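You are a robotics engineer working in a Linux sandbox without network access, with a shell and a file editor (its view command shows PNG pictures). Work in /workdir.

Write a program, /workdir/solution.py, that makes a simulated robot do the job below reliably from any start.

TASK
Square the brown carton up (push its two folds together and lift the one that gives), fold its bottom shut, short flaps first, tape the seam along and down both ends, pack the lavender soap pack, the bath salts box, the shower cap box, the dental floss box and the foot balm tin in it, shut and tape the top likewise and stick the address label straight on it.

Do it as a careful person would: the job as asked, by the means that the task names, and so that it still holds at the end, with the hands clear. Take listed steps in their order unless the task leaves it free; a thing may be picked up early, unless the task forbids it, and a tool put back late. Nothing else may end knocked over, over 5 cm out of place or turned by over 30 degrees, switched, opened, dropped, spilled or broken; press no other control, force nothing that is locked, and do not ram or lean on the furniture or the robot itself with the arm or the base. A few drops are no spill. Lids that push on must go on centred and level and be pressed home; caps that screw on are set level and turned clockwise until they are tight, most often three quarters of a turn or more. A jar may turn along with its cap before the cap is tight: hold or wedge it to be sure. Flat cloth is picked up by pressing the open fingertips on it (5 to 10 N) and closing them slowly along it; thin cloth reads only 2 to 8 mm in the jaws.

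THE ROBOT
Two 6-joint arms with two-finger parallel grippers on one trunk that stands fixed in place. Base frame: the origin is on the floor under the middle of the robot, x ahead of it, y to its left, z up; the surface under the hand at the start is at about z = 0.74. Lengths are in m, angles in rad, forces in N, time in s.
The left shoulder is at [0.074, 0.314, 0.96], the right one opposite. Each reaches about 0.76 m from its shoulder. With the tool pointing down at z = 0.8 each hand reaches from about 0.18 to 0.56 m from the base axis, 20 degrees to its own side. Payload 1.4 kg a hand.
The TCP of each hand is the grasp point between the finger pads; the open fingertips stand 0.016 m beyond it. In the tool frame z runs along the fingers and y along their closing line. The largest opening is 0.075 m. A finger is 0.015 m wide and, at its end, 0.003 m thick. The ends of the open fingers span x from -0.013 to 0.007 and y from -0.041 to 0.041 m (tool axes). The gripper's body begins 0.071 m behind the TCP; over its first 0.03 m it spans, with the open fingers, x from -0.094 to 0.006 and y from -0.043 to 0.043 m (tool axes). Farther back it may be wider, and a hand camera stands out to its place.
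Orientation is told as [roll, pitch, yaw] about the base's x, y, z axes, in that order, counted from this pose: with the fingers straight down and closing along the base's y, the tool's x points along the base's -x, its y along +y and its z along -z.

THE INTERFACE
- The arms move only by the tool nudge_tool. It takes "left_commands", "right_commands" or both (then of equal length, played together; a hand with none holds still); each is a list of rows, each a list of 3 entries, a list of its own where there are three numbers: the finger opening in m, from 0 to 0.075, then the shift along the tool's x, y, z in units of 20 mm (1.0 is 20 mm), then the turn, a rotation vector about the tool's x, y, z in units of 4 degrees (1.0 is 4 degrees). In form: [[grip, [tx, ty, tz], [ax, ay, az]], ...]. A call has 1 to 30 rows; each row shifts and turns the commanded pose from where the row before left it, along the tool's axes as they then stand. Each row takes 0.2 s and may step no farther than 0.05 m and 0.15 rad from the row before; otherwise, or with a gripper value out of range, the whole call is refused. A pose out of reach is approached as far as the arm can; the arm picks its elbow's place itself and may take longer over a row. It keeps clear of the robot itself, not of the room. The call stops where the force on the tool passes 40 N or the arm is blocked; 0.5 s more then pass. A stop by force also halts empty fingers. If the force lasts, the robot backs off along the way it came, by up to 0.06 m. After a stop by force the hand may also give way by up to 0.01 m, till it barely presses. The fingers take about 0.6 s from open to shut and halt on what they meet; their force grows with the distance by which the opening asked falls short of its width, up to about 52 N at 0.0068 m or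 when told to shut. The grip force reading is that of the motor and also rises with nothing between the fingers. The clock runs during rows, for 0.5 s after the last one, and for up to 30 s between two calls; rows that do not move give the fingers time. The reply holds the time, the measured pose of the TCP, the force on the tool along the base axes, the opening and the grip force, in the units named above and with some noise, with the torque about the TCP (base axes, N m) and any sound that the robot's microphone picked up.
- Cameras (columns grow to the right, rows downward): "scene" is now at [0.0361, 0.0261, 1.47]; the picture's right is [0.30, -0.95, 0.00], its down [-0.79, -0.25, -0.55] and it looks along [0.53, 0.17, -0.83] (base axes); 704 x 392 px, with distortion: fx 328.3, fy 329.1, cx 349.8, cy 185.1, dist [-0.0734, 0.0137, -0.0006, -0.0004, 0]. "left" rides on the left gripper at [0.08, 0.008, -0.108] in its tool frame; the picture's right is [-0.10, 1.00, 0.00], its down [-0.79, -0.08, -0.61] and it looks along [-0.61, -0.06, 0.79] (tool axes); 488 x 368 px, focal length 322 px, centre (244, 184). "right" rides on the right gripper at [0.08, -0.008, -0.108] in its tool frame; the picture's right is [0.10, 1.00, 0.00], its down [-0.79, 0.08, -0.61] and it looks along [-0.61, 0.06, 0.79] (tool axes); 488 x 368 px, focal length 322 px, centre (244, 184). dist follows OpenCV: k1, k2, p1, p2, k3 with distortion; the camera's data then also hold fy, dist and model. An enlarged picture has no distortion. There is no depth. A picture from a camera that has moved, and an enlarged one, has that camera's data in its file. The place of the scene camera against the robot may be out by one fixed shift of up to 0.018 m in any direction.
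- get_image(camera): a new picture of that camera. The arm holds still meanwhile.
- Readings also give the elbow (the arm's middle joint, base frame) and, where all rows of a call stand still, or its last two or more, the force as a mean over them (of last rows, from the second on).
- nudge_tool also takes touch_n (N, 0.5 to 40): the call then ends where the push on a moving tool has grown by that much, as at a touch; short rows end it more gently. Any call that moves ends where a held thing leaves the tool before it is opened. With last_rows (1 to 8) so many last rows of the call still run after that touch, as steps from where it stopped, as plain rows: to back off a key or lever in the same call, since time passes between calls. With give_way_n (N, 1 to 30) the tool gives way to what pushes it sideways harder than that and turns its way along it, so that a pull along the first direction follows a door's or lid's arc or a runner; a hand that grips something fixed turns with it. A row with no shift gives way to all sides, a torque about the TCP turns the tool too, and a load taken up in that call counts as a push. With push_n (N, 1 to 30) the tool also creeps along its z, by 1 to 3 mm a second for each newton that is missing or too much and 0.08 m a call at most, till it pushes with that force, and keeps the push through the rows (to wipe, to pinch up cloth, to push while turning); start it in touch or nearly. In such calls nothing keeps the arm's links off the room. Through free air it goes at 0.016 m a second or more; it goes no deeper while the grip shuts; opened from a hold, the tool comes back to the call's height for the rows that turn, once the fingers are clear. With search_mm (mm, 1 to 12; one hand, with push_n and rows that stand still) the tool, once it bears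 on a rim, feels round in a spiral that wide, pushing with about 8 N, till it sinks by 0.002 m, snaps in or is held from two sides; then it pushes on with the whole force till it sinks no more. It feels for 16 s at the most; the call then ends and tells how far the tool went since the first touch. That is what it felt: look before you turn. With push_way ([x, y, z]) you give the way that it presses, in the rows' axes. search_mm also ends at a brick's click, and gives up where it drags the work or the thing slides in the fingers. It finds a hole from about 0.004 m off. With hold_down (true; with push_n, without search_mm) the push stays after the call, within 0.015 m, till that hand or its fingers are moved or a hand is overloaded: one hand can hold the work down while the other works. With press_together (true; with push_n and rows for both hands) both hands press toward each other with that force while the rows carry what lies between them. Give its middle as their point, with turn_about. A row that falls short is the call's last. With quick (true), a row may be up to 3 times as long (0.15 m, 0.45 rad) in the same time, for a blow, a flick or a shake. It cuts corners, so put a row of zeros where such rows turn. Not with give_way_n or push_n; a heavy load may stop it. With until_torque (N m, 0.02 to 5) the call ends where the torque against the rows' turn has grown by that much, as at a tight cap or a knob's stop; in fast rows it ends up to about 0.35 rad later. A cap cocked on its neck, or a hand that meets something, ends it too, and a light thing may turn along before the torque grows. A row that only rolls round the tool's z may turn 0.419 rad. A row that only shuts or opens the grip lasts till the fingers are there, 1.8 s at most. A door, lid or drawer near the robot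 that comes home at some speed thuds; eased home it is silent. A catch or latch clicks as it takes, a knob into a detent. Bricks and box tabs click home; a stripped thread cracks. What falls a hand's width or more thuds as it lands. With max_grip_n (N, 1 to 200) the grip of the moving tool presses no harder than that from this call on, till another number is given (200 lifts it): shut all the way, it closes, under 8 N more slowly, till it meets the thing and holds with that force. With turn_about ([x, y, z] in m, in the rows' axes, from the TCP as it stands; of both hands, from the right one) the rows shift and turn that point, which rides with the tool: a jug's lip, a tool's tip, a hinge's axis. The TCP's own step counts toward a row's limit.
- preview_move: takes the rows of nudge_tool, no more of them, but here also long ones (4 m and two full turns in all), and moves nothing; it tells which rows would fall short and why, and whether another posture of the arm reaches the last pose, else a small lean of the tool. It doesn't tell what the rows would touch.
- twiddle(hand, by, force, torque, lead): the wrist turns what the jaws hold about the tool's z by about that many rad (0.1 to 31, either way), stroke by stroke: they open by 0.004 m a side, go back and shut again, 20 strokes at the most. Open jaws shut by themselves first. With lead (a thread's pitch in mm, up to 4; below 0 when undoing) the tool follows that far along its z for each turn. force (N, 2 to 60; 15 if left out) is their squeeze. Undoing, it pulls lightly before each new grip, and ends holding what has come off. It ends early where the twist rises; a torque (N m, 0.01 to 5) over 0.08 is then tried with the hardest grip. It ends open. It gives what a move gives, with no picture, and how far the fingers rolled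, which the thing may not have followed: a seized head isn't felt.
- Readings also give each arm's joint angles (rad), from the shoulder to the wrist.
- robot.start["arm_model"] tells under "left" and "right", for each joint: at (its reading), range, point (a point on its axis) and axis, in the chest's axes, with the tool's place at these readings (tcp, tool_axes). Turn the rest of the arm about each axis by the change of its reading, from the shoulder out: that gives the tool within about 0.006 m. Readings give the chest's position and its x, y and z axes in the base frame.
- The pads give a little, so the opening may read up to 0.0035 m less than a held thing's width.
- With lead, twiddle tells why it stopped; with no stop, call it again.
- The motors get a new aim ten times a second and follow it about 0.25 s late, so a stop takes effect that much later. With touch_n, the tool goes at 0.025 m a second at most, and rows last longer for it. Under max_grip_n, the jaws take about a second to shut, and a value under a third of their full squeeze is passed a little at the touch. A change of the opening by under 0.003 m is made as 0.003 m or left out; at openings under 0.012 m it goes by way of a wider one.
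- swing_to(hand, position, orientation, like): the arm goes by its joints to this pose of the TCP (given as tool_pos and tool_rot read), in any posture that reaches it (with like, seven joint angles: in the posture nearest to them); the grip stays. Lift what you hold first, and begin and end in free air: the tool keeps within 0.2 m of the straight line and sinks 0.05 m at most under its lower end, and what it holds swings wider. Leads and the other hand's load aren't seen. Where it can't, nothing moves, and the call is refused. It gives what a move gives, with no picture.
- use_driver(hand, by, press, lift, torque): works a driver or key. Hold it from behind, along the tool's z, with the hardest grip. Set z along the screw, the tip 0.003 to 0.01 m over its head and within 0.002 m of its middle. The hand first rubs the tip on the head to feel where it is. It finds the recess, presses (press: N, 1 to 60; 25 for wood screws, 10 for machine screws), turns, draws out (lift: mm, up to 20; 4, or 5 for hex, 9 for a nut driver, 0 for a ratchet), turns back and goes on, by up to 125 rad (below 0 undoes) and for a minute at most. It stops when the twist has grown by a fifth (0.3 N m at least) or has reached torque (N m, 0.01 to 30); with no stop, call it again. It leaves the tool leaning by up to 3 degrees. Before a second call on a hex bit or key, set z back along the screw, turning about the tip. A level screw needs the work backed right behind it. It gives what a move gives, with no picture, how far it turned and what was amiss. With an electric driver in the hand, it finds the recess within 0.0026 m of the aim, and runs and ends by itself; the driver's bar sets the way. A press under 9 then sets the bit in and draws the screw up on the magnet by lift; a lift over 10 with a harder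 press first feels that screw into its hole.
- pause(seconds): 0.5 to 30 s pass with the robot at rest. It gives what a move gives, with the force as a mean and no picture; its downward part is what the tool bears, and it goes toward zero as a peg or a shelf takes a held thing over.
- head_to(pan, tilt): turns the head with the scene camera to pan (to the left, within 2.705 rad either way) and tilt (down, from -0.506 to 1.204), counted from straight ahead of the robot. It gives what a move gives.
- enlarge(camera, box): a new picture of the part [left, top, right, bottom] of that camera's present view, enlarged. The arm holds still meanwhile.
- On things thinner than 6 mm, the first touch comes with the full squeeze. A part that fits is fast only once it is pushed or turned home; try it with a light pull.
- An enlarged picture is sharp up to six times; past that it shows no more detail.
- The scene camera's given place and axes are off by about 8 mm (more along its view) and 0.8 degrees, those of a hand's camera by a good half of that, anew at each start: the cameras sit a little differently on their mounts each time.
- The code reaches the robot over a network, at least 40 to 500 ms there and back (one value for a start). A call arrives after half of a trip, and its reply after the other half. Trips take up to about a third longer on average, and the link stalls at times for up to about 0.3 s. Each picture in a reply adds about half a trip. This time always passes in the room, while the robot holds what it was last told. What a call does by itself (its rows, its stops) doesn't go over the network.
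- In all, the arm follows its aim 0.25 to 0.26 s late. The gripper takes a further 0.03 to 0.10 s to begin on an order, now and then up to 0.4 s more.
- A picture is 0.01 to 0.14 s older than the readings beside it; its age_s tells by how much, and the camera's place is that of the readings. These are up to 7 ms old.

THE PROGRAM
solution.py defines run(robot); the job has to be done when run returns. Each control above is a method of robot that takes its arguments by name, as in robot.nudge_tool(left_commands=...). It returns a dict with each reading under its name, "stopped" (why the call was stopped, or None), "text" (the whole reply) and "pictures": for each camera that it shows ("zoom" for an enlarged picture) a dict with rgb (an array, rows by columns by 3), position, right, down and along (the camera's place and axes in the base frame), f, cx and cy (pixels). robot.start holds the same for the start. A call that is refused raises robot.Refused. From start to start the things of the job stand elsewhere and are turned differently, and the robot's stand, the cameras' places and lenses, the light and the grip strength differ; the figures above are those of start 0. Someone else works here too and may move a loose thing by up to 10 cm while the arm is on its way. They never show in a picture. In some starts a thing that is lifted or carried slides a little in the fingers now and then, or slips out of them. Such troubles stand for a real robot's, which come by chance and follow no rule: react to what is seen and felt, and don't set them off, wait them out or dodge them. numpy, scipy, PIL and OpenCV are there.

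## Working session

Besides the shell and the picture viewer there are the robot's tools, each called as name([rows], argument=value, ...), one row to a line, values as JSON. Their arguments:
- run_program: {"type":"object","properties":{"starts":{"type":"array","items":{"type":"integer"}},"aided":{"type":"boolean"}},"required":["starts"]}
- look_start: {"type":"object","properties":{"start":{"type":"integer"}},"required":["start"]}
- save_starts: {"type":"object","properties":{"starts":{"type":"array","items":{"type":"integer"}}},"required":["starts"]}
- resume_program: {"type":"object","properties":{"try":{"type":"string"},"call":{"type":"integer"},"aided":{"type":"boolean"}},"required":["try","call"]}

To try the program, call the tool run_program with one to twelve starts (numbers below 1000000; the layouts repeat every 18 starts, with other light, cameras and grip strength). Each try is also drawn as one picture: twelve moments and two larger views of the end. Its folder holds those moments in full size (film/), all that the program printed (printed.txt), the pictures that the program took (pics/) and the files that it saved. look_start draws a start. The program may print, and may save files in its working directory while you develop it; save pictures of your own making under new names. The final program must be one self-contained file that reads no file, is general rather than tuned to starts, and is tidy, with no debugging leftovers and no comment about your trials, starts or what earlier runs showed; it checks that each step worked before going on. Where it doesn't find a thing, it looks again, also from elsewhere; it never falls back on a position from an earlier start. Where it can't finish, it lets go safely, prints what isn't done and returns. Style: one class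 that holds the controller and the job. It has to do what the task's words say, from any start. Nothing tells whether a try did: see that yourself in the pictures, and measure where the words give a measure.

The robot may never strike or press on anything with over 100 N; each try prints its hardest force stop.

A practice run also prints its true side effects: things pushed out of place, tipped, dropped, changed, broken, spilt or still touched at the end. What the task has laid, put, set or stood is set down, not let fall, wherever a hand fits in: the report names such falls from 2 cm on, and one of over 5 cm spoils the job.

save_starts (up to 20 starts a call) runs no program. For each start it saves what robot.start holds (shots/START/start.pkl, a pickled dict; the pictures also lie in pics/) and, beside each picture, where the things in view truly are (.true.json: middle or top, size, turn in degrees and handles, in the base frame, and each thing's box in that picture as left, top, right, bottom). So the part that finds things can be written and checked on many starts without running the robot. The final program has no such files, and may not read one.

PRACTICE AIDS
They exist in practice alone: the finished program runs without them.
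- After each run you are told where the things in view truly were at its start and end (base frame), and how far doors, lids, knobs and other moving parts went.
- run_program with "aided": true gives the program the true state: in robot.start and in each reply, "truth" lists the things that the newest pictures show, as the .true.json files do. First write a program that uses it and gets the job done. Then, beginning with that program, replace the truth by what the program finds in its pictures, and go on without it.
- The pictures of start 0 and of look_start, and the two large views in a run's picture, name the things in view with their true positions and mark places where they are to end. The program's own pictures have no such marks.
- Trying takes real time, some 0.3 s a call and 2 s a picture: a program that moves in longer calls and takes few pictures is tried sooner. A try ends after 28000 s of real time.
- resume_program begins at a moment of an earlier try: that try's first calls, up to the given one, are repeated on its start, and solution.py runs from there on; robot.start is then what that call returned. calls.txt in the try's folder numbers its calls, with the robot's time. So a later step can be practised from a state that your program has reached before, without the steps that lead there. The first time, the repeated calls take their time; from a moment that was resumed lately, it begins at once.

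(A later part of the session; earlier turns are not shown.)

```bash
cd /workdir && cat src/d_square.py src/e_fold.py
```

```text
    # ---------------------------------------------------------------- squaring the carton up

    def panels(self):
        return [] if self.carton is None else placed(self.carton, carton_panels(self.shear, self.flaps))

    def under_hinge(self):
        """The table under the middle of the flat carton's back flap's hinge: y away from its edge, z up."""
        middle = place(self.carton @ flap_frame(FLAT, BACK, 0))
        return flat_pose(*middle[:2], yaw_of(self.carton))

    def slide(self, goal, period, top, reach):
        """Both hands press on the carton's top, within a reach of its middle, and slide it as near as can be to a goal."""
        start, (middle, half) = (*self.carton[:2, 3], yaw_of(self.carton)), self.hull()
        foot = inv(flat_pose(*start))
        walls = placed(foot, self.panels()[:4])

        def ways(counts, x, y, turn, bow_x, bow_y, *presses):
            keys = [start, start, ((start[0] + x) / 2 + bow_x, (start[1] + y) / 2 + bow_y, start[2] + turn / 2),
                    (x, y, start[2] + turn)]
            feet = flat_pose(*glide(keys, counts))
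            return feet, {hand: feet @ moved(along, across, top) @ leaning(*lean)
                          for hand, (along, across, *lean) in zip(HANDS, (presses[:5], presses[5:]))}

        def rating(x, y, turn, *choice):
            feet, poses = ways((2, 2, 2), x, y, turn, *choice)
            feet = joined(feet, feet[:, -1:])
            poses = {hand: raised(joined(way, way[:, -1:]), vec(0.04, 0, 0, 0, 0, 0, 0.04)) for hand, way in poses.items()}
            options = dict(push=-SLIDING * Z, opening=0, more=placed(feet, walls[:4 * (top > 0.05)]))
            room = np.min([self.rate('left', poses['left'], other=inverse('right', poses['right'])[0], **options),
                           self.rate('right', poses['right'], other=False, **options),
                           self.berth(feet[:, 2:-1] @ foot @ self.carton @ middle, half) + 0.01], 0)
            miss = (np.hypot(x - goal[0], y - goal[1]) + 0.002 * np.abs(wrap(start[2] + turn - goal[2], period))
                    + 0.2 * np.hypot(*choice[:2]))
            narrow = np.maximum(1.4 * reach[0] - np.abs(choice[2] - choice[7]), 0)
            return np.minimum(room, 0.012) - (0.05 * miss + 0.05 * narrow + 2e-5 * (choice[5] + choice[10]))[:, 0]

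        press = [(-reach[0], reach[0]), (-reach[1], reach[1]), (-180, 180), (0, 35), (-180, 180)]
        near = vec(*goal[:2], wrap(goal[2] - start[2], period), 0, 0)[:, None] + np.outer((0.08, 0.1, 25, 0.08, 0.08), (-1, 1))
        choice, rate = self.search(rating, list(near) + press * 2, 0.005)
        print('!slide', np.round(choice, 2), r1([rate]))
        self.demand(rate + 0.01, 'slide the carton')
        feet, poses = ways((1, 9, 9), *choice)
        for hand in HANDS:
            self.travel(hand, raised(poses[hand][0], 0.04), 0)
        self.play({hand: self.steps(hand, raised(poses[hand][0], vec(0.025, 0.012, 0.004, 0))) for hand in HANDS})
        pushes = {hand: SLIDING * (0.3 * unit(np.diff(place(way), axis=0, prepend=place(way[:1]) + Z)) - Z)
                  for hand, way in poses.items()}
        self.play({hand: self.steps(hand, joined(way, way[-1], way[-1]), push=np.r_[pushes[hand], [-SLIDING * Z] * 2])
                   for hand, way in poses.items()})
        self.play({hand: self.steps(hand, raised(poses[hand][-1], vec(0, 0.015, 0.04))) for hand in HANDS})
        self.carton = feet[-1] @ foot @ self.carton

    def find_flat(self):
        self.park(*HANDS)
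        self.things['carton'] = self.carton
        self.find('carton')
        self.survey([self.scene_picture(place(self.carton), 0.24)])

    def raise_flap(self):
        """Pinches the back flap between a fingertip at its hinge and one at its edge, and bends it up."""
        frame = self.under_hinge()

        def contact(side, opening):
            return vec(0.003, -np.sign(side) * opening / 2, TIP)

        def pinch(along, side, skew, roll, opening=0.071):
            rolled = frame @ moved(0, 0, 0.008) @ spun(-X, roll) @ moved(along, -0.0052, 0.0036 - 0.04 * along)
            tool = spun(X, 7) @ leaning(90 + 90 * np.sign(side), skew)
            return rolled @ tool @ pose(Z * TIP - contact(side, opening))

        def rating(along, side, skew, roll):
            room = self.rate('right', pinch(along, side, skew, roll * vec(0, 0.5, 1)), push=-20 * Z, opening=OPEN)
            return np.minimum(room, 0.006) * 1e4 + roll[:, 0] - 0.1 * np.abs(skew[:, 0] - 15)

        (along, side, skew, roll), rate = self.search(rating, [(-0.01, 0.055), (-1, 1), (0, 30), (25, 60)])
        print('!pinch', r1([along]), r1([side, skew, roll, rate], 1))
        start, press = pinch(along, side, skew, 0, OPEN), np.r_[-20 * Z, contact(side, 0.071)]
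        self.travel('right', raised(start, 0.025), OPEN)
        self.confirm()
        self.follow('right', raised(start, vec(0.018, 0.011, 0.006, 0.003, 0.001, 0)))
        self.move('right', start, push=np.r_[-20 * Z, contact(side, OPEN)])
        self.move('right', pinch(along, side, skew, 0), opening=0.064, push=press, max_grip_n=12)
        self.play({'right': [step for angle in np.r_[np.linspace(3, roll, int(roll / 3)), [roll] * 10] for step in
                             self.steps('right', [pinch(along, side, skew, angle)],
                                        push=np.r_[press, -frame[:3, 0] * angle / 150])]})
        self.rep('roll',0)
        self.move('right', self.aimed('right'), opening=OPEN, max_grip_n=200)
        self.move('right', raised(pinch(along, side, skew, 0.6 * roll, OPEN), 0.035))
        self.flaps[UPPER, BACK] = -rest_after(roll - 3)
        self.confirm()

    def scoop(self, along, side, skew, lean):
        """The tool at the raised back flap for a given opening, and the depth to which it takes the flap."""
        rest = -self.flaps[UPPER, BACK] * DEG
        edge = vec(-FLAP * np.cos(rest) - 0.002, 0.0087 + FLAP * np.sin(rest))
        lowest = 0.0105 + 0.008 * np.abs(np.sin(skew * DEG))
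        depth = np.minimum((edge[1] - lowest) / np.cos(lean * DEG), 0.03)
        frame = self.under_hinge() @ moved(-along, *edge) @ spun(X, lean)

        def tool(opening, short=0.0, above=0.0):
            return frame @ moved(0, opening / 2 - short, above - depth) @ leaning(90 + 90 * np.sign(side), skew)

        return tool, depth

    def holds(self, values, grips):
        """The carton's frame and the hands' poses for values of (x, y, yaw, tilt, lift, shear, front, back flap)."""
        carton, shear = standing(*values[:5]), values[5]
        return carton, {hand: carton @ flap_frame(shear, wall, values[6 + wall // 2]) @ grips[hand]
                        for hand, wall in (('left', FRONT), ('right', BACK))}

    def plan_squaring(self):
        """Chooses the two grips and the way of the carton from lying flat to standing, bent well past square."""
        lying_at = [*place(self.carton)[:2], yaw_of(self.carton), 0, 0, FLAT, 0]

        def layout(along, side, skew, lean, left_along, left_side, left_skew, x, y, yaw, tilt, peak, turn, more, splay,
                   end_x, end_y, back):
            tool, depth = self.scoop(along, side, skew, lean)
            grips = {'right': flap_grip(along, depth, -side, skew),
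                     'left': flap_grip(left_along, 0.026, left_side, left_skew)}
            keys = [lying_at + [lean - 90], lying_at + [-peak], lying_at + [-rest_after(peak)],
                    [x, y, yaw, tilt, 0, FLAT, 0, -rest_after(peak)],
                    [(2 * x + end_x) / 3, (2 * y + end_y) / 3, yaw + turn, 90, 0.015, 50, -splay, -splay],
                    [end_x, end_y, yaw + turn + more, 90, 0.015, OVERBEND, -splay, -splay],
                    [end_x, end_y, yaw + turn + more + back, 90, 0.01, 90, -splay, -splay]]
            return tool, grips, keys

        def rating(*choice):
            tool, grips, keys = layout(*choice)
            values = glide(keys, (1, 1, 3, 2, 2, 1))
            carton, poses = self.holds(values, grips)
            flaps = placed(carton, carton_panels(values[5], [[values[6], 0, values[7], 0], [0] * 4])[4:8])
            left, right, away = poses['left'][:, 4:], inverse('right', poses['right'][:, 4:])[0], moved(0, 0, -0.05)
            return np.min([
                self.rate('right', tool(0.05, 0.009, vec(0, 0.045)), opening=0.05, other=False),
                self.rate('right', poses['right'], (), opening=0, other=False, more=flaps[:2] + flaps[3:]),
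                self.rate('left', left, (), opening=0, other=right, more=[(T[:, 4:], half) for T, half in flaps[1:]]),
                self.rate('left', left[:, :1] @ away, (), opening=0.045, other=right[:, :1],
                          more=[(T[:, 4:5], half) for T, half in flaps[1:]]),
                *(inverse(hand, poses[hand][:, -1] @ away)[1] / 10 for hand in HANDS),
                self.free_space(carton_points(carton[:, 2:], values[5][:, 2:])) - 0.01,
                self.on_table(carton_points(carton[:, -1:], 90.0)).min((-1, -2)) - 0.005], 0)

        self.opening['right'] = 0
        y, least_lean = self.carton[1, 3], max(20, 57 + self.flaps[UPPER, BACK])
        choice, rate = self.search(rating, [(-0.085, -0.02), (-1, 1), (-30, 30), (least_lean, 60),
                                            (0.045, 0.09), (-1, 1), (-25, 25), (0.3, 0.5), (y - 0.12, y + 0.12),
                                            (-150, -40), (40, 70), (70, 90), (-70, 20), (-110, 0), (0, 20),
                                            (0.32, 0.52), (-0.2, 0.1), (-30, 60)], 0.014)
        self.opening['right'] = OPEN
        print('!plan', r1(choice[[0, 4, 7, 8, 15, 16]]), r1(choice[[1, 5]] > 0, 1), r1(choice[[2, 3, 6, 9, 10, 11, 12, 13, 14, 17]], 1), r1([rate]))
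        self.demand(rate, 'square the carton up')
        return layout(*choice)

    def shear_now(self, grips):
        """The shear that follows from where the two hands hold the front and the back flap."""
        front, back = (self.tool(hand) @ inv(grips[hand]) for hand in HANDS)
        across, along = place(back) - place(front), unit(front[:3, 0] - back[:3, 0])
        return np.arctan2(np.linalg.norm(np.cross(across, along)), across @ along) / DEG

    def carry(self, values, grips, effort=0.0):
        """Both hands carry the carton through values (see holds) and shear it with an effort in N."""
        carton, poses = self.holds(values, grips)
        way = (carton @ spun(Z, values[5]))[:, :3, 1] * np.reshape(effort, (-1, 1))
        steps = {hand: [self.steps(hand, [T], push=np.r_[-SIDE[hand] * force + 0.5 * Z, 0, 0, FLAP - 0.01])[0]
                        for T, force in zip(poses[hand], way)] for hand in HANDS}
        self.carton = carton[-1]
        self.play(steps)

    def grip_seen(self, hand, wall):
        """How a hand holds an upper flap, by the carton's surveyed pose."""
        T = inv(self.carton @ flap_frame(self.shear, wall, self.flaps[UPPER, wall])) @ self.tool(hand)
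        side, (along, _, height) = np.sign(T[0, 0]), apply(T, Z * TIP)
        skew = np.arctan2(-side * T[0, 2], -T[2, 2]) / DEG
        print('!grip', hand, r1([along, _, FLAP - height]), r1([side, skew], 1))
        return flap_grip(along, FLAP - height, side, skew)

    def join_in(self, grips):
        """The left hand takes the front flap of the carton that the right one holds up."""
        def goal():
            return self.carton @ flap_frame(FLAT, FRONT, 0) @ grips['left']

        self.travel('left', goal() @ moved(0, 0, -0.065), 0.045)
        for _ in range(3):
            pictures = [self.scene_picture(place(self.carton), 0.24), self.hand_picture('left')]
            shares = self.survey(pictures, (0.01,) * 3, (4, 4, 3), 0, [[0, 0, 5, 0], [0] * 4], (30, 20, 12, 6, 3, 3))
            self.rep('tilt',0)
            if min(shares) > 0.4:
                grips['right'] = self.grip_seen('right', BACK)
                self.follow('left', goal() @ moved(0, 0, np.linspace(-0.045, 0, 7)))
                self.grip('left', 0)
                if self.has_flap('left'):
                    return
                self.grip('left', 0.045)
                self.move('left', goal() @ moved(0, 0, -0.065), 0.012)
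        raise Trouble('the left hand does not get the front flap')

    def square_up(self):
        """Raises the back flap, lifts the carton by it, and opens it with both hands till it stays square."""
        self.shear, self.flaps = FLAT, np.zeros((2, 4))
        self.find_flat()
        for _ in range(2):
            x, y, _ = place(self.under_hinge())
            if not (0.35 < x < 0.49 and -0.3 < y < -0.05 and -118 < yaw_of(self.carton) < -68):
                self.slide((0.45, -0.1, -90), 360, 0.007, (0.16, 0.04))
                self.find_flat()
        self.raise_flap()
        self.rep('up',0)
        tool, grips, keys = self.plan_squaring()
        self.travel('right', tool(0.05, 0.009, 0.045), 0.05)
        self.follow('right', tool(0.05, *glide([(0.009, 0.045), (0.009, 0), (0, 0)], (6, 3))))
        self.play({'right': [self.steps('right', [tool(opening)], opening)[0] for opening in (0.042, 0.034, 0.026)]})
        self.move('right', tool(0.018), opening=0)
        self.move('right', self.holds(glide([keys[0]] * 2, [1]), grips)[1]['right'][0], 0.008)
        self.check_flap('right')
        _, poses = self.holds(glide(keys[:3], (6, 6)), grips)
        hinge, shares = place(inv(grips['right']) @ moved(grips['right'][0, 3], 0, 0)), vec(5, 7, 9, 10, 10, 10, 8, 6, 4, 2, 1, 0)
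        pushes = np.array([np.r_[-0.8 * share * Z, hinge, -0.04 * share * self.carton[:3, 0]] for share in shares])
        self.follow('right', poses['right'][:6], push=pushes[:6])
        self.robot.pause(seconds=4)
        self.rep('bent',0.24)
        self.follow('right', poses['right'][6:], push=pushes[6:])
        carton, poses = self.holds(glide(keys[2:4], [16]), grips)
        self.follow('right', poses['right'], push=np.r_[0.5 * Z, 0, 0, 0.06])
        self.carton, self.flaps[UPPER, BACK] = carton[-1], keys[3][7]
        try:
            self.join_in(grips)
        except Trouble:
            self.park('left')
            self.follow('right', poses['right'][::-1], push=np.r_[0.5 * Z, 0, 0, 0.06])
            self.carton = lying(*keys[0][:3])
            raise
        self.carry(glide(keys[3:5], [12]), grips, np.linspace(1, 2.5, 12))
        self.carry(glide(keys[4:6], [16]), grips, np.linspace(2.5, 4.5, 16))
        self.robot.pause(seconds=10)
        self.rep(round(self.shear_now(grips)))
        down = keys[6][:4] + [-0.004] + keys[6][5:]
        self.carry(glide(keys[5:] + [down], (14, 3)), grips, np.r_[np.linspace(4, 0, 8), [0] * 9])
        self.rep(round(self.shear_now(grips)),0)
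        self.play({hand: self.steps(hand, joined(*[self.aimed(hand)] * 3), 0.04) for hand in HANDS})
        self.play({hand: self.steps(hand, self.aimed(hand) @ moved(0, 0, np.linspace(-0.01, -0.05, 5))) for hand in HANDS})
        self.carton, self.shear = standing(*down[:3]), 90.0
        self.flaps[UPPER] = (-5, 0, -28, 0)
        self.look_over(8, (6, 0, 8, 0))

    # ---------------------------------------------------------------- folding the flaps

    def folding_rate(self, carton, *tilts):
        panels = carton_panels(90.0)
        around, angles = placed(carton, panels[:5] + panels[6:7]), vec(0, 0, 45, 90, 120, 145)
        ways = {hand: raised(folder(carton, hand, angles, *tilts[2 * i:2 * i + 2], 0.025 * np.eye(6)[0])[1], 0.03 * np.eye(6)[0])
                for i, hand in enumerate(HANDS)}
        room = np.minimum(self.rate('left', ways['left'], opening=FOLD_OPENING, other=inverse('right', ways['right'])[0],
                                    more=around),
                          self.rate('right', ways['right'], opening=FOLD_OPENING, other=False, more=around))
        return np.minimum(room, 0.012) + 0.004 * np.abs(carton[..., 1, 0]).ravel() - 0.004

    def fold_short_flaps(self, peak):
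        """Both hands push the short flaps in together, far past level, and hold them till the creases set."""
        choice = self.arrange(self.folding_rate, FOLDING_RANGES, 0.008)
        tilts = dict(zip(HANDS, choice.reshape(2, 2)))
        now, effort = dict.fromkeys(HANDS, 0.0), dict.fromkeys(HANDS, FOLD_FORCE)

        def at(hand, angle, gap=0.0):
            return folder(self.carton, hand, angle, *tilts[hand], gap)

        def sweep(angles, sizes):
            steps = {}
            for hand in HANDS:
                flaps, poses = at(hand, angles[hand])
                steps[hand] = self.steps(hand, poses, push=flaps[:, :3, 1] * sizes[hand][:, None])
            self.play(steps)

        for hand in HANDS:
            self.travel(hand, raised(at(hand, 0.0, 0.025)[1], 0.03), FOLD_OPENING)
        self.confirm()
        self.play({hand: self.steps(hand, raised(at(hand, 0.0, vec(0.025, 0.02, 0.014, 0.008, 0.002))[1],
                                                 vec(0.015, 0, 0, 0, 0))) for hand in HANDS})
        for _ in range(10):
            angles = {hand: np.linspace(now[hand], min(now[hand] + 28, min(now.values()) + 45, peak), 6)[1:]
                      for hand in HANDS}
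            sweep(angles, {hand: effort[hand] * np.clip(angles[hand] / 25, 0, 1) for hand in HANDS})
            for hand in HANDS:
                _, inward, up = apply(inv(at(hand, 0.0)[0]) @ self.tool(hand), (-0.003, 0, 0.01))
                now[hand] = min(wrap(np.arctan2(inward, up) / DEG - 82) + 90, peak)
                felt = -self.force(hand) @ at(hand, now[hand])[0][:3, 1]
                effort[hand] = np.clip(felt, 0.7 * FOLD_FORCE, 1.6 * FOLD_FORCE)
            self.rep(str(r1(list(now.values()),1)),.2*(_ in(0,2)))
            if min(now.values()) > peak - 5:
                break
        if min(now.values()) < peak - 20:
            raise Trouble('the short flaps do not fold')
        self.robot.pause(seconds=8)
        self.rep('held',.2)
        rest = rest_after(peak)
        sweep(dict.fromkeys(HANDS, np.linspace(peak, rest - 12, 10)),
              dict.fromkeys(HANDS, FOLD_FORCE * np.linspace(0.6, -0.3, 10).clip(0)))
        self.play({hand: self.steps(hand, raised(at(hand, rest - 12)[1], vec(0.02, 0.04, 0.06))) for hand in HANDS})
        self.flaps[UPPER, 1::2], self.shear = rest, 90.0
        self.look_over(2, (6, 0, 6, 0))

    def crease(self, wall):
        """Grips a long flap and bends it in, pressing the carton onto the table."""
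        rest = self.flaps[UPPER, wall]
        others = [panel for i, panel in enumerate(carton_panels(self.shear, self.flaps)[:8]) if i != 4 + wall]

        def way(carton, along, side, skew, angle, shares):
            return carton @ flap_frame(self.shear, wall, rest + (angle - rest) * shares) @ flap_grip(along, GRIP_DEPTH, side, skew)

        def hand_rate(hand, carton, *choice):
            poses = way(carton, *choice, np.linspace(0, 1, 4))
            near = placed(raised(carton, -0.004), others)
            room = np.minimum(self.rate(hand, poses, (), -8 * Z, opening=0.004, other=False, more=near),
                              self.rate(hand, poses[:, :3] @ moved(0, 0, -0.048), (), opening=0.036, other=False))
            return np.minimum(room, 0.006) + 3e-4 * (choice[3][:, 0] - 80) - 1e-5 * np.abs(choice[2][:, 0])

        def rating(carton, *choice):
            return np.maximum(*(hand_rate(hand, carton, *choice) for hand in HANDS))

        choice = self.arrange(rating, [(-0.085, 0.085), (-1, 1), SKEWS, (70, 82)], 0.003, 360)
        hand = max(HANDS, key=lambda hand: hand_rate(hand, self.carton, *choice[:, None, None]))
        along, side, skew, angle = choice
        self.park(OTHER[hand])
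        self.take_flap(hand, way(np.eye(4), *choice, 0.0))
        hinge = apply(inv(flap_grip(along, GRIP_DEPTH, side, skew)), (along, 0, 0))
        axis = (self.carton @ wall_frame(self.shear, wall))[:3, 0]

        def pushes(presses, torques):
            return np.array([np.r_[-press * Z, hinge, -torque * axis] for press, torque in zip(presses, torques)])

        shares = np.linspace(0, 1, 16)
        self.follow(hand, way(self.carton, *choice, shares), push=pushes([8] * 16, np.minimum(2 * shares, 0.4)))
        self.robot.pause(seconds=6)
        self.check_flap(hand)
        self.flaps[UPPER, wall], easing = rest_after(angle), np.linspace(0.7, 0, 8)
        shares = np.linspace(1, (self.flaps[UPPER, wall] - rest) / (angle - rest), 8)
        self.follow(hand, way(self.carton, *choice, shares), push=pushes(8 * easing, 0.4 * easing))
        self.leave_flap(hand)
        self.look_over(0, (6, 0, 6, 0))
```

```bash
cd /workdir && cat src/e_move.py
```

```text
    # ---------------------------------------------------------------- moving the carton between both hands

    def is_shut(self):
        return self.flaps[UPPER, ::2].min() > 75

    def hull(self):
        """The block that holds the carton, in the carton's frame."""
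        corners = corners_of(carton_panels(self.shear, self.flaps))
        return block(corners.min(0), corners.max(0))

    def standing_room(self, cartons, more=()):
        """The room that the standing carton and its upper flaps have at some poses."""
        middle, half = block((-0.114, -0.079, -0.126), (0.114, 0.079, 0.05))
        flaps = corners_of(placed(cartons, carton_panels(self.shear, self.flaps)[4:8]))
        return np.minimum(self.berth(cartons @ middle, half, more), self.free_space(flaps) - 0.01)

    def best_place(self, rating, ranges, enough, period):
        """The x, y and yaw at which the carton stands best for a step, as near as can be to where it is."""
        near, now = self.carton, yaw_of(self.carton)

        def anywhere(x, y, yaw, *choice):
            carton = flat_pose(x, y, yaw, near[2, 3])
            away = np.hypot(x - near[0, 3], y - near[1, 3]) + 0.002 * np.abs(yaw - now)
            room = self.standing_room(carton, placed(self.homes['gun'], GUN_BLOCKS))
            return np.minimum(rating(carton, *choice), room) - 0.005 * away[:, 0]

        spot, rate = self.search(anywhere, [(0.28, 0.52), (-0.28, 0.15), (now - period / 2, now + period / 2)] + ranges, enough)
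        print('!there', np.round(spot, 3), r1([rate]))
        return spot[:3], rate

    def arrange(self, rating, ranges, enough, period=180):
        """The best numbers for a step, as rating(carton, *numbers) judges. Where need be, the carton is moved first."""
        for attempt in range(5):
            choice, rate = self.search(lambda *choice: rating(self.carton, *choice), ranges, enough)
            print('!here', np.round(choice, 3), r1([rate]))
            if rate >= (-0.006 if self.is_shut() and not self.packed else enough):
                return choice
            spot, better = self.best_place(rating, ranges, enough, period)
            if rate >= max(better - 0.001 - 0.002 * attempt, enough - 0.012):
                return choice
            if self.is_shut():
                self.slide(spot, period, 2 * HINGE[0] + CARD, (0.095, 0.055))
                self.look_over()
            else:
                self.drag(*spot, period)
        raise Trouble('there is no place on the table where the arms can work on the carton')

    def flap_hold(self, wall, along, side, skew):
        return flap_frame(self.shear, wall, self.flaps[UPPER, wall]) @ flap_grip(along, GRIP_DEPTH, side, skew)

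    def glance(self, hand):
        """Corrects the carton's place by a picture from the hand that is about to touch it."""
        before, picture = self.carton, self.hand_picture(hand)
        share, = self.survey([picture], (0.008, 0.008, 0), (0, 0, 2.5), reaches=(40, 30, 20, 12, 6, 3))
        print('!glance', hand, r1(place(inv(before) @ self.carton)), r1([share], 100))
        if share < 0.6:
            self.carton = before

    def take_flap(self, hand, hold):
        """Grips a flap at a hold that is given in the carton's frame."""
        self.travel(hand, self.carton @ hold @ moved(0, 0, -0.05), 0.04)
        self.glance(hand)
        self.follow(hand, self.carton @ hold @ moved(0, 0, vec(-0.046, -0.042, -0.036, -0.028, -0.018, -0.008, 0)))
        self.grip(hand, 0, max_grip_n=200)
        self.check_flap(hand)

    def has_flap(self, hand):
        self.rep('flap',0)
        return 0.001 < self.state[hand + '_grip_width'] < 0.008

    def check_flap(self, hand):
        if not self.has_flap(hand):
            raise Trouble('the flap is not between the fingers')

    def leave_flap(self, hand, distance=0.048):
        self.grip(hand, 0.024)
        self.move(hand, self.aimed(hand) @ moved(0, 0, -distance), 0.012)

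    def dragging_rates(self, cartons, tried=True):
        """The room that each of the grips for dragging has on a way of the carton, as far as they are to be tried."""
        panels = carton_panels(self.shear, self.flaps)[:8]
        rates = np.where(np.broadcast_to(tried, (len(DRAGGERS), len(DRAG_GRIPS))), 0.0, -1)
        for (hand, wall), row in zip(DRAGGERS, rates):
            poses, some = cartons @ self.flap_hold(wall, *DRAG_GRIPS.T[..., None]), row == 0
            row[some] = np.minimum(inverse(hand, poses[some])[1].min(-1), 0)
            if (some := row == 0).any():
                others = placed(cartons, panels[4:4 + wall] + panels[5 + wall:])
                row[some] = np.minimum(self.rate(hand, poses[some], (), opening=0.03, other=False, more=others),
                                       self.rate(hand, poses[some, -1:] @ moved(0, 0, -0.05), (), opening=0.036, other=False))
        return np.minimum(rates, 0.008) - 0.003 * np.abs(DRAG_GRIPS[:, 0])

    def plan_dragging(self, x, y, yaw, period):
        """The first leg and its grip, on the shortest way over some random stops to near a place and turn."""
        height = self.carton[2, 3]
        goals = vec(x, y, yaw + period * np.arange(60)) + np.linspace(0, (0.03, 0.04, 12), 60) * self.random.normal(size=(60, 3))
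        stops = np.vstack([goals, self.random.uniform((0.3, -0.28, 0), (0.54, 0.15, 360), (900, 3))])
        stops = stops[self.standing_room(flat_pose(*stops.T[..., None], height)) > -0.004][:260]
        stops = np.vstack([(*self.carton[:2, 3], yaw_of(self.carton)), stops])
        rates = np.array([self.dragging_rates(flat_pose(*stop, height)[None]) for stop in stops], np.float32)
        rooms = np.array([np.minimum(one, rates).max((1, 2)) for one in rates])
        legs, grips = wrap(stops - stops[:, None]), {}
        misses = np.hypot(*(stops[:, :2] - (x, y)).T) + 0.002 * np.abs(wrap(stops[:, 2] - yaw, period))

        def way(a, b, count):
            return flat_pose(*(stops[a] + np.linspace(0, legs[a, b], count)).T, height)

        for _ in range(400):
            costs = 1 + np.linalg.norm(legs * (2, 2, 0.002), axis=2) + 300 * np.maximum(0.006 - rooms, 0)
            totals, before = dijkstra(costs, indices=0, return_predecessors=True)
            path = [1 + (totals + 40 * misses)[1:].argmin()]
            while path[0]:
                path.insert(0, before[path[0]])
            unchecked = [leg for leg in zip(path, path[1:]) if leg not in grips]
            if not unchecked:
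                break
            for a, b in unchecked:
                cartons, both = way(a, b, 8)[1:], np.minimum(rates[a], rates[b])
                grips[a, b] = np.minimum(self.dragging_rates(cartons, both > -0.006), both)
                rooms[a, b] = min(grips[a, b].max(), self.standing_room(cartons) + 0.008)
        self.demand(rooms[0, path[1]], 'move the carton')
        dragger, grip = divmod(grips[0, path[1]].argmax(), len(DRAG_GRIPS))
        print('!drag', _, r1(rooms[path[:-1], path[1:]]), *DRAGGERS[dragger], np.round(DRAG_GRIPS[grip], 2), *[r1(stops[k] * (1, 1, .001)) for k in path[1:]], r1([misses[path[-1]]]))
        return way(0, path[1], max(14, int(abs(legs[0, path[1], 2]) / 5))), *DRAGGERS[dragger], DRAG_GRIPS[grip]

    def drag(self, *goal):
        """Takes the carton by a long flap and slides it toward a place and turn."""
        cartons, hand, wall, grip = self.plan_dragging(*goal)
        hold = self.flap_hold(wall, *grip)
        self.park(OTHER[hand])
        self.take_flap(hand, hold)
        cartons = pose(np.linspace(place(self.carton - cartons[0]), 0, len(cartons))) @ cartons
        self.follow(hand, raised(cartons, 0.005) @ hold, push=0.5 * self.weight * Z)
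        self.carton = cartons[-1]
        self.move(hand, raised(self.carton, -0.001) @ hold)
        self.leave_flap(hand)
        self.look_over(3, (4, 0, 4, 0))

    def berth(self, T, half, more=()):
        """The room that a block has on its way (..., poses, 4, 4), less a margin: to the things and the table's edge."""
        points = rim_of(T, half)
        small = corners_of([part for name in THINGS for part in self.room.get(name, ())] + list(more))
        gap = np.minimum(self.free_space(points), block_distance((T, half), small).min((-1, -2)))
        return np.minimum(gap - 0.012, self.on_table(points).min((-1, -2)) + 0.01)

    def tipped(self, start, way, counts, end_x, end_y, turn):
        """The carton's poses through a quarter turn about its short axis, close over the table."""
        (middle, half), x, y = self.hull(), start[..., 0, 3], start[..., 1, 3]
        keys = [(x, y, 0, 0, 0)] * 2 + [((x + end_x) / 2, (y + end_y) / 2, turn / 2, 45, 0.012), (end_x, end_y, turn, 90, 0)]
        x, y, yaw, roll, lift = glide(keys, counts)
        carton = flat_pose(x, y, yaw) @ pose(R=start[..., :3, :3]) @ spun(Y, way * roll)
        return raised(carton, TABLE + lift - corners_of([(carton @ middle, half)])[..., 2].min(-1))

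    def tipping_rate(self, hand, hold, cartons, other=False):
        """The room for a hand that tips the carton. Where given, the other hand's joints count at the start."""
        (middle, half), poses = self.hull(), cartons @ hold
        ends = poses[:, ::4] @ moved(0, 0, -0.05)
        rooms = [self.rate(hand, poses, (), opening=0.004, other=False, more=placed(cartons, carton_panels(90.0)[:4])),
                 self.rate(hand, ends, (), opening=0.036, other=False),
                 self.berth(cartons[:, 1:] @ middle, half) - 0.005]
        if other is not False:
            rooms.append(self.rate(hand, joined(poses[:, :1], poses[:, :1], ends[:, :1]), (), opening=0.036, other=other))
        return np.min(rooms, 0)

    def upright_rate(self, hand, wall, start, way, mate, along, side, skew, *end):
        """How well a hand takes the carton, which stands on its end, over from its mate's pose and tips it upright."""
        cartons, mates = self.tipped(start, way, (1, 2, 2), *end), mate @ moved(0, 0, vec(0, -0.06, 0))
        room = self.tipping_rate(hand, self.flap_hold(wall, along, side, skew), cartons, inverse(OTHER[hand], mates)[0])
        return np.minimum(room, 0.012) + 0.1 * self.packing_rate(cartons[:, -1:])

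    def tip_over(self, hand, hold, way, end):
        """Turns the carton, which a hand holds by a flap, through a quarter turn and sets it down."""
        cartons = self.tipped(self.carton, way, (1, 9, 9), *end)
        self.stands = [cartons[-1], self.carton]
        self.load[hand] = np.r_[self.weight * 0.7 * Z, place(inv(hold))]
        self.follow(hand, raised(cartons, 0.003) @ hold)
        self.load[hand], self.carton = None, cartons[-1]
        self.move(hand, raised(self.carton, -0.001) @ hold, 0.002)
        self.check_flap(hand)

    def press_on(self, hand, hold):
        self.move(hand, hold, 0.008)
        self.follow(hand, [hold] * 3, push=np.outer(vec(0.3, 0.7, 1), -HOLD_DOWN * Z))

    def ease_off(self, hand):
        """Ends a push and draws the fingers off along their own length, so that the card does not come along."""
        hold = self.aimed(hand)
        self.follow(hand, [hold, hold] + list(hold @ moved(0, 0, vec(-0.005, -0.011, -0.018))) + [lifted(hold)])

    def hold_down(self, hand, mates, push):
        """Presses a hand on the taped top, clear of the other hand's poses and ready to bear that hand's push."""
        top = self.carton @ spun(X, 180) @ moved(0, 0, HINGE[0] + CARD / 2)
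        mate, near = inverse(OTHER[hand], mates)[0], apply(inv(top), place(mates[-1]))
        mate[1] += bend_for(OTHER[hand], mate[1], push)

        def rating(x, y, azimuth, tilt, spin):
            hold = pressing(top, x, y, azimuth, tilt, spin)
            room = self.rate(hand, joined(hold, hold, lifted(hold)), push=-HOLD_DOWN * Z - push, opening=HOLD_OPENING,
                             other=mate, more=self.panels()[:4])
            return np.minimum(room, 0.015) - (5e-5 * tilt + 0.02 * np.abs(x - near[0] / 2) + 0.1 * np.abs(y - 0.7 * near[1]))[:, 0]

        choice, rate = self.search(rating, [(-0.08, 0.08), (-0.055, 0.055), (-180, 180), (0, 55), (-180, 180)], 0.005)
        print('!hold', np.round(choice, 2), r1([rate]))
        self.demand(rate + 0.01, 'hold the carton down')
        self.travel(hand, lifted(pressing(top, *choice)), HOLD_OPENING)
        self.press_on(hand, pressing(top, *choice))

    def corner_rate(self, hand, carton, wall, end):
        """The room for a hand that comes to the end of a lower long flap. The carton's z points down."""
        poses = carton @ moved(end * (1 - wall) * vec(0, 0.045), 0, 0) @ corner_grip(wall, end, 0.03, 50)
        return self.rate(hand, poses, ('table',), other=False)

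    def plan_turning(self):
        """The hand, the wall, the corner and the numbers with which the carton is best stood on an end wall."""
        def best(hand, wall, end, next_wall):
            def rating(height, tilt, *choice):
                hold, way = corner_grip(wall, end, height, tilt), end * (1 - wall)
                cartons = self.tipped(self.carton, way, (1, 2, 2), *choice[:3])
                entry = self.carton @ moved(0.045 * way, 0, 0) @ hold
                return np.min([self.tipping_rate(hand, hold, cartons) + 0.004, self.rate(hand, entry, other=False),
                               self.upright_rate(OTHER[hand], next_wall, cartons[:, -1:], way, cartons[:, -1:] @ hold,
                                                 *choice[3:])], 0)

            choice, rate = self.search(rating, [(0.022, 0.033), (46, 58)] + TIPPING_RANGES[3:] + TIPPING_RANGES, 0.004)
            return rate, hand, wall, end, choice

        options = [best(hand, wall, end, next_wall) for hand in HANDS for wall in (FRONT, BACK) for end in (-1, 1)
                   if self.corner_rate(hand, self.carton, wall, end) > -0.015
                   for next_wall in (FRONT, BACK)]
        return max(options, key=lambda option: option[0], default=[-1, 'left', 0, 0, 0])

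    def stand_on_end(self):
        """One hand holds the carton down; the other reaches in at a lower long flap's end, tips it by that and keeps hold."""
        rate, hand, wall, end, choice = self.plan_turning()
        print('!end', r1([rate]), hand, wall, end, np.round(choice, 2))
        self.demand(rate, 'turn the carton over')
        hold, outward = corner_grip(wall, end, *choice[:2]), (self.carton @ wall_frame(90.0, wall))[:3, 0] * end
        gaps, mate = np.linspace(0.045, 0, 10), OTHER[hand]
        entry, pushes = pose(np.outer(gaps, outward)), np.outer(np.clip(1 - gaps / 0.025, 0, 1), -3.5 * outward)
        self.travel(hand, entry[0] @ self.carton @ hold, 0.028)
        self.hold_down(mate, entry[[0, -1, -1]] @ self.carton @ hold, pushes[-1])
        self.glance(hand)
        self.play({hand: self.steps(hand, entry @ self.carton @ hold, push=pushes),
                   mate: self.steps(mate, [self.aimed(mate)] * len(gaps), push=-pushes - HOLD_DOWN * Z)})
        self.follow(hand, [self.aimed(hand)] * 2, 0, push=pushes[-1], max_grip_n=200)
        self.play({hand: self.steps(hand, [self.aimed(hand)]), mate: self.steps(mate, [self.aimed(mate)], push=-HOLD_DOWN * Z)})
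        if not self.has_flap(hand):
            self.follow(hand, entry[::-1] @ self.aimed(hand), 0.012)
        self.ease_off(mate)
        self.park(mate)
        self.check_flap(hand)
        self.tip_over(hand, hold, end * (1 - wall), choice[2:5])
        return hand

    def stand_upright(self, holder):
        """Takes the carton, which stands on its end, over from the hand that may still hold it, and tips it upright."""
        way = np.sign(self.carton[2, 0])

        def best(hand, wall):
            choice, rate = self.search(lambda *choice: self.upright_rate(hand, wall, self.carton, way, self.aimed(OTHER[hand]), *choice),
                                       TIPPING_RANGES, 0.004)
            return rate, hand, wall, choice

        for attempt in range(4):
            self.survey([self.scene_picture(place(self.carton), 0.24)], (0.012, 0.012, 0), (1, 1, 5), 0, [[3, 8] * 2, [0] * 4],
                        (30, 20, 12, 6, 3, 3))
            options = [best(hand, wall) for hand in HANDS if hand != holder for wall in (FRONT, BACK)]
            rate, hand, wall, choice = max(options, key=lambda option: option[0])
            print('!upright', r1([rate]), hand, wall, np.round(choice, 2))
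            hold = self.flap_hold(wall, *choice[:3])
            with suppress(Trouble):
                self.take_flap(hand, hold)
                break
            print('?handover')
            self.leave_flap(hand)
            self.park(hand)
        if holder:
            self.leave_flap(holder, 0.07)
            self.park(holder)
        self.check_flap(hand)
        self.tip_over(hand, hold, way, choice[3:])
        self.leave_flap(hand)

    def turn_over(self):
        """Turns the carton onto its taped bottom in two quarter turns, from however it stands by now."""
        if self.is_shut():
            self.carton, self.shear, self.flaps = self.carton @ spun(Y, 180), 90.0, np.array([[0.0] * 4, [90.0] * 4])
        for self.carton in self.stands:
            with suppress(Trouble):
                self.look_over()
                break
        holder = self.stand_on_end() if self.carton[2, 2] < -0.5 else None
        if self.carton[2, 2] < 0.5:
            self.stand_upright(holder)
        self.carton = flat_pose(*self.carton[:2, 3], yaw_of(self.carton), TABLE + HINGE[0] + CARD / 2)
        self.look_over(0, 6)
```

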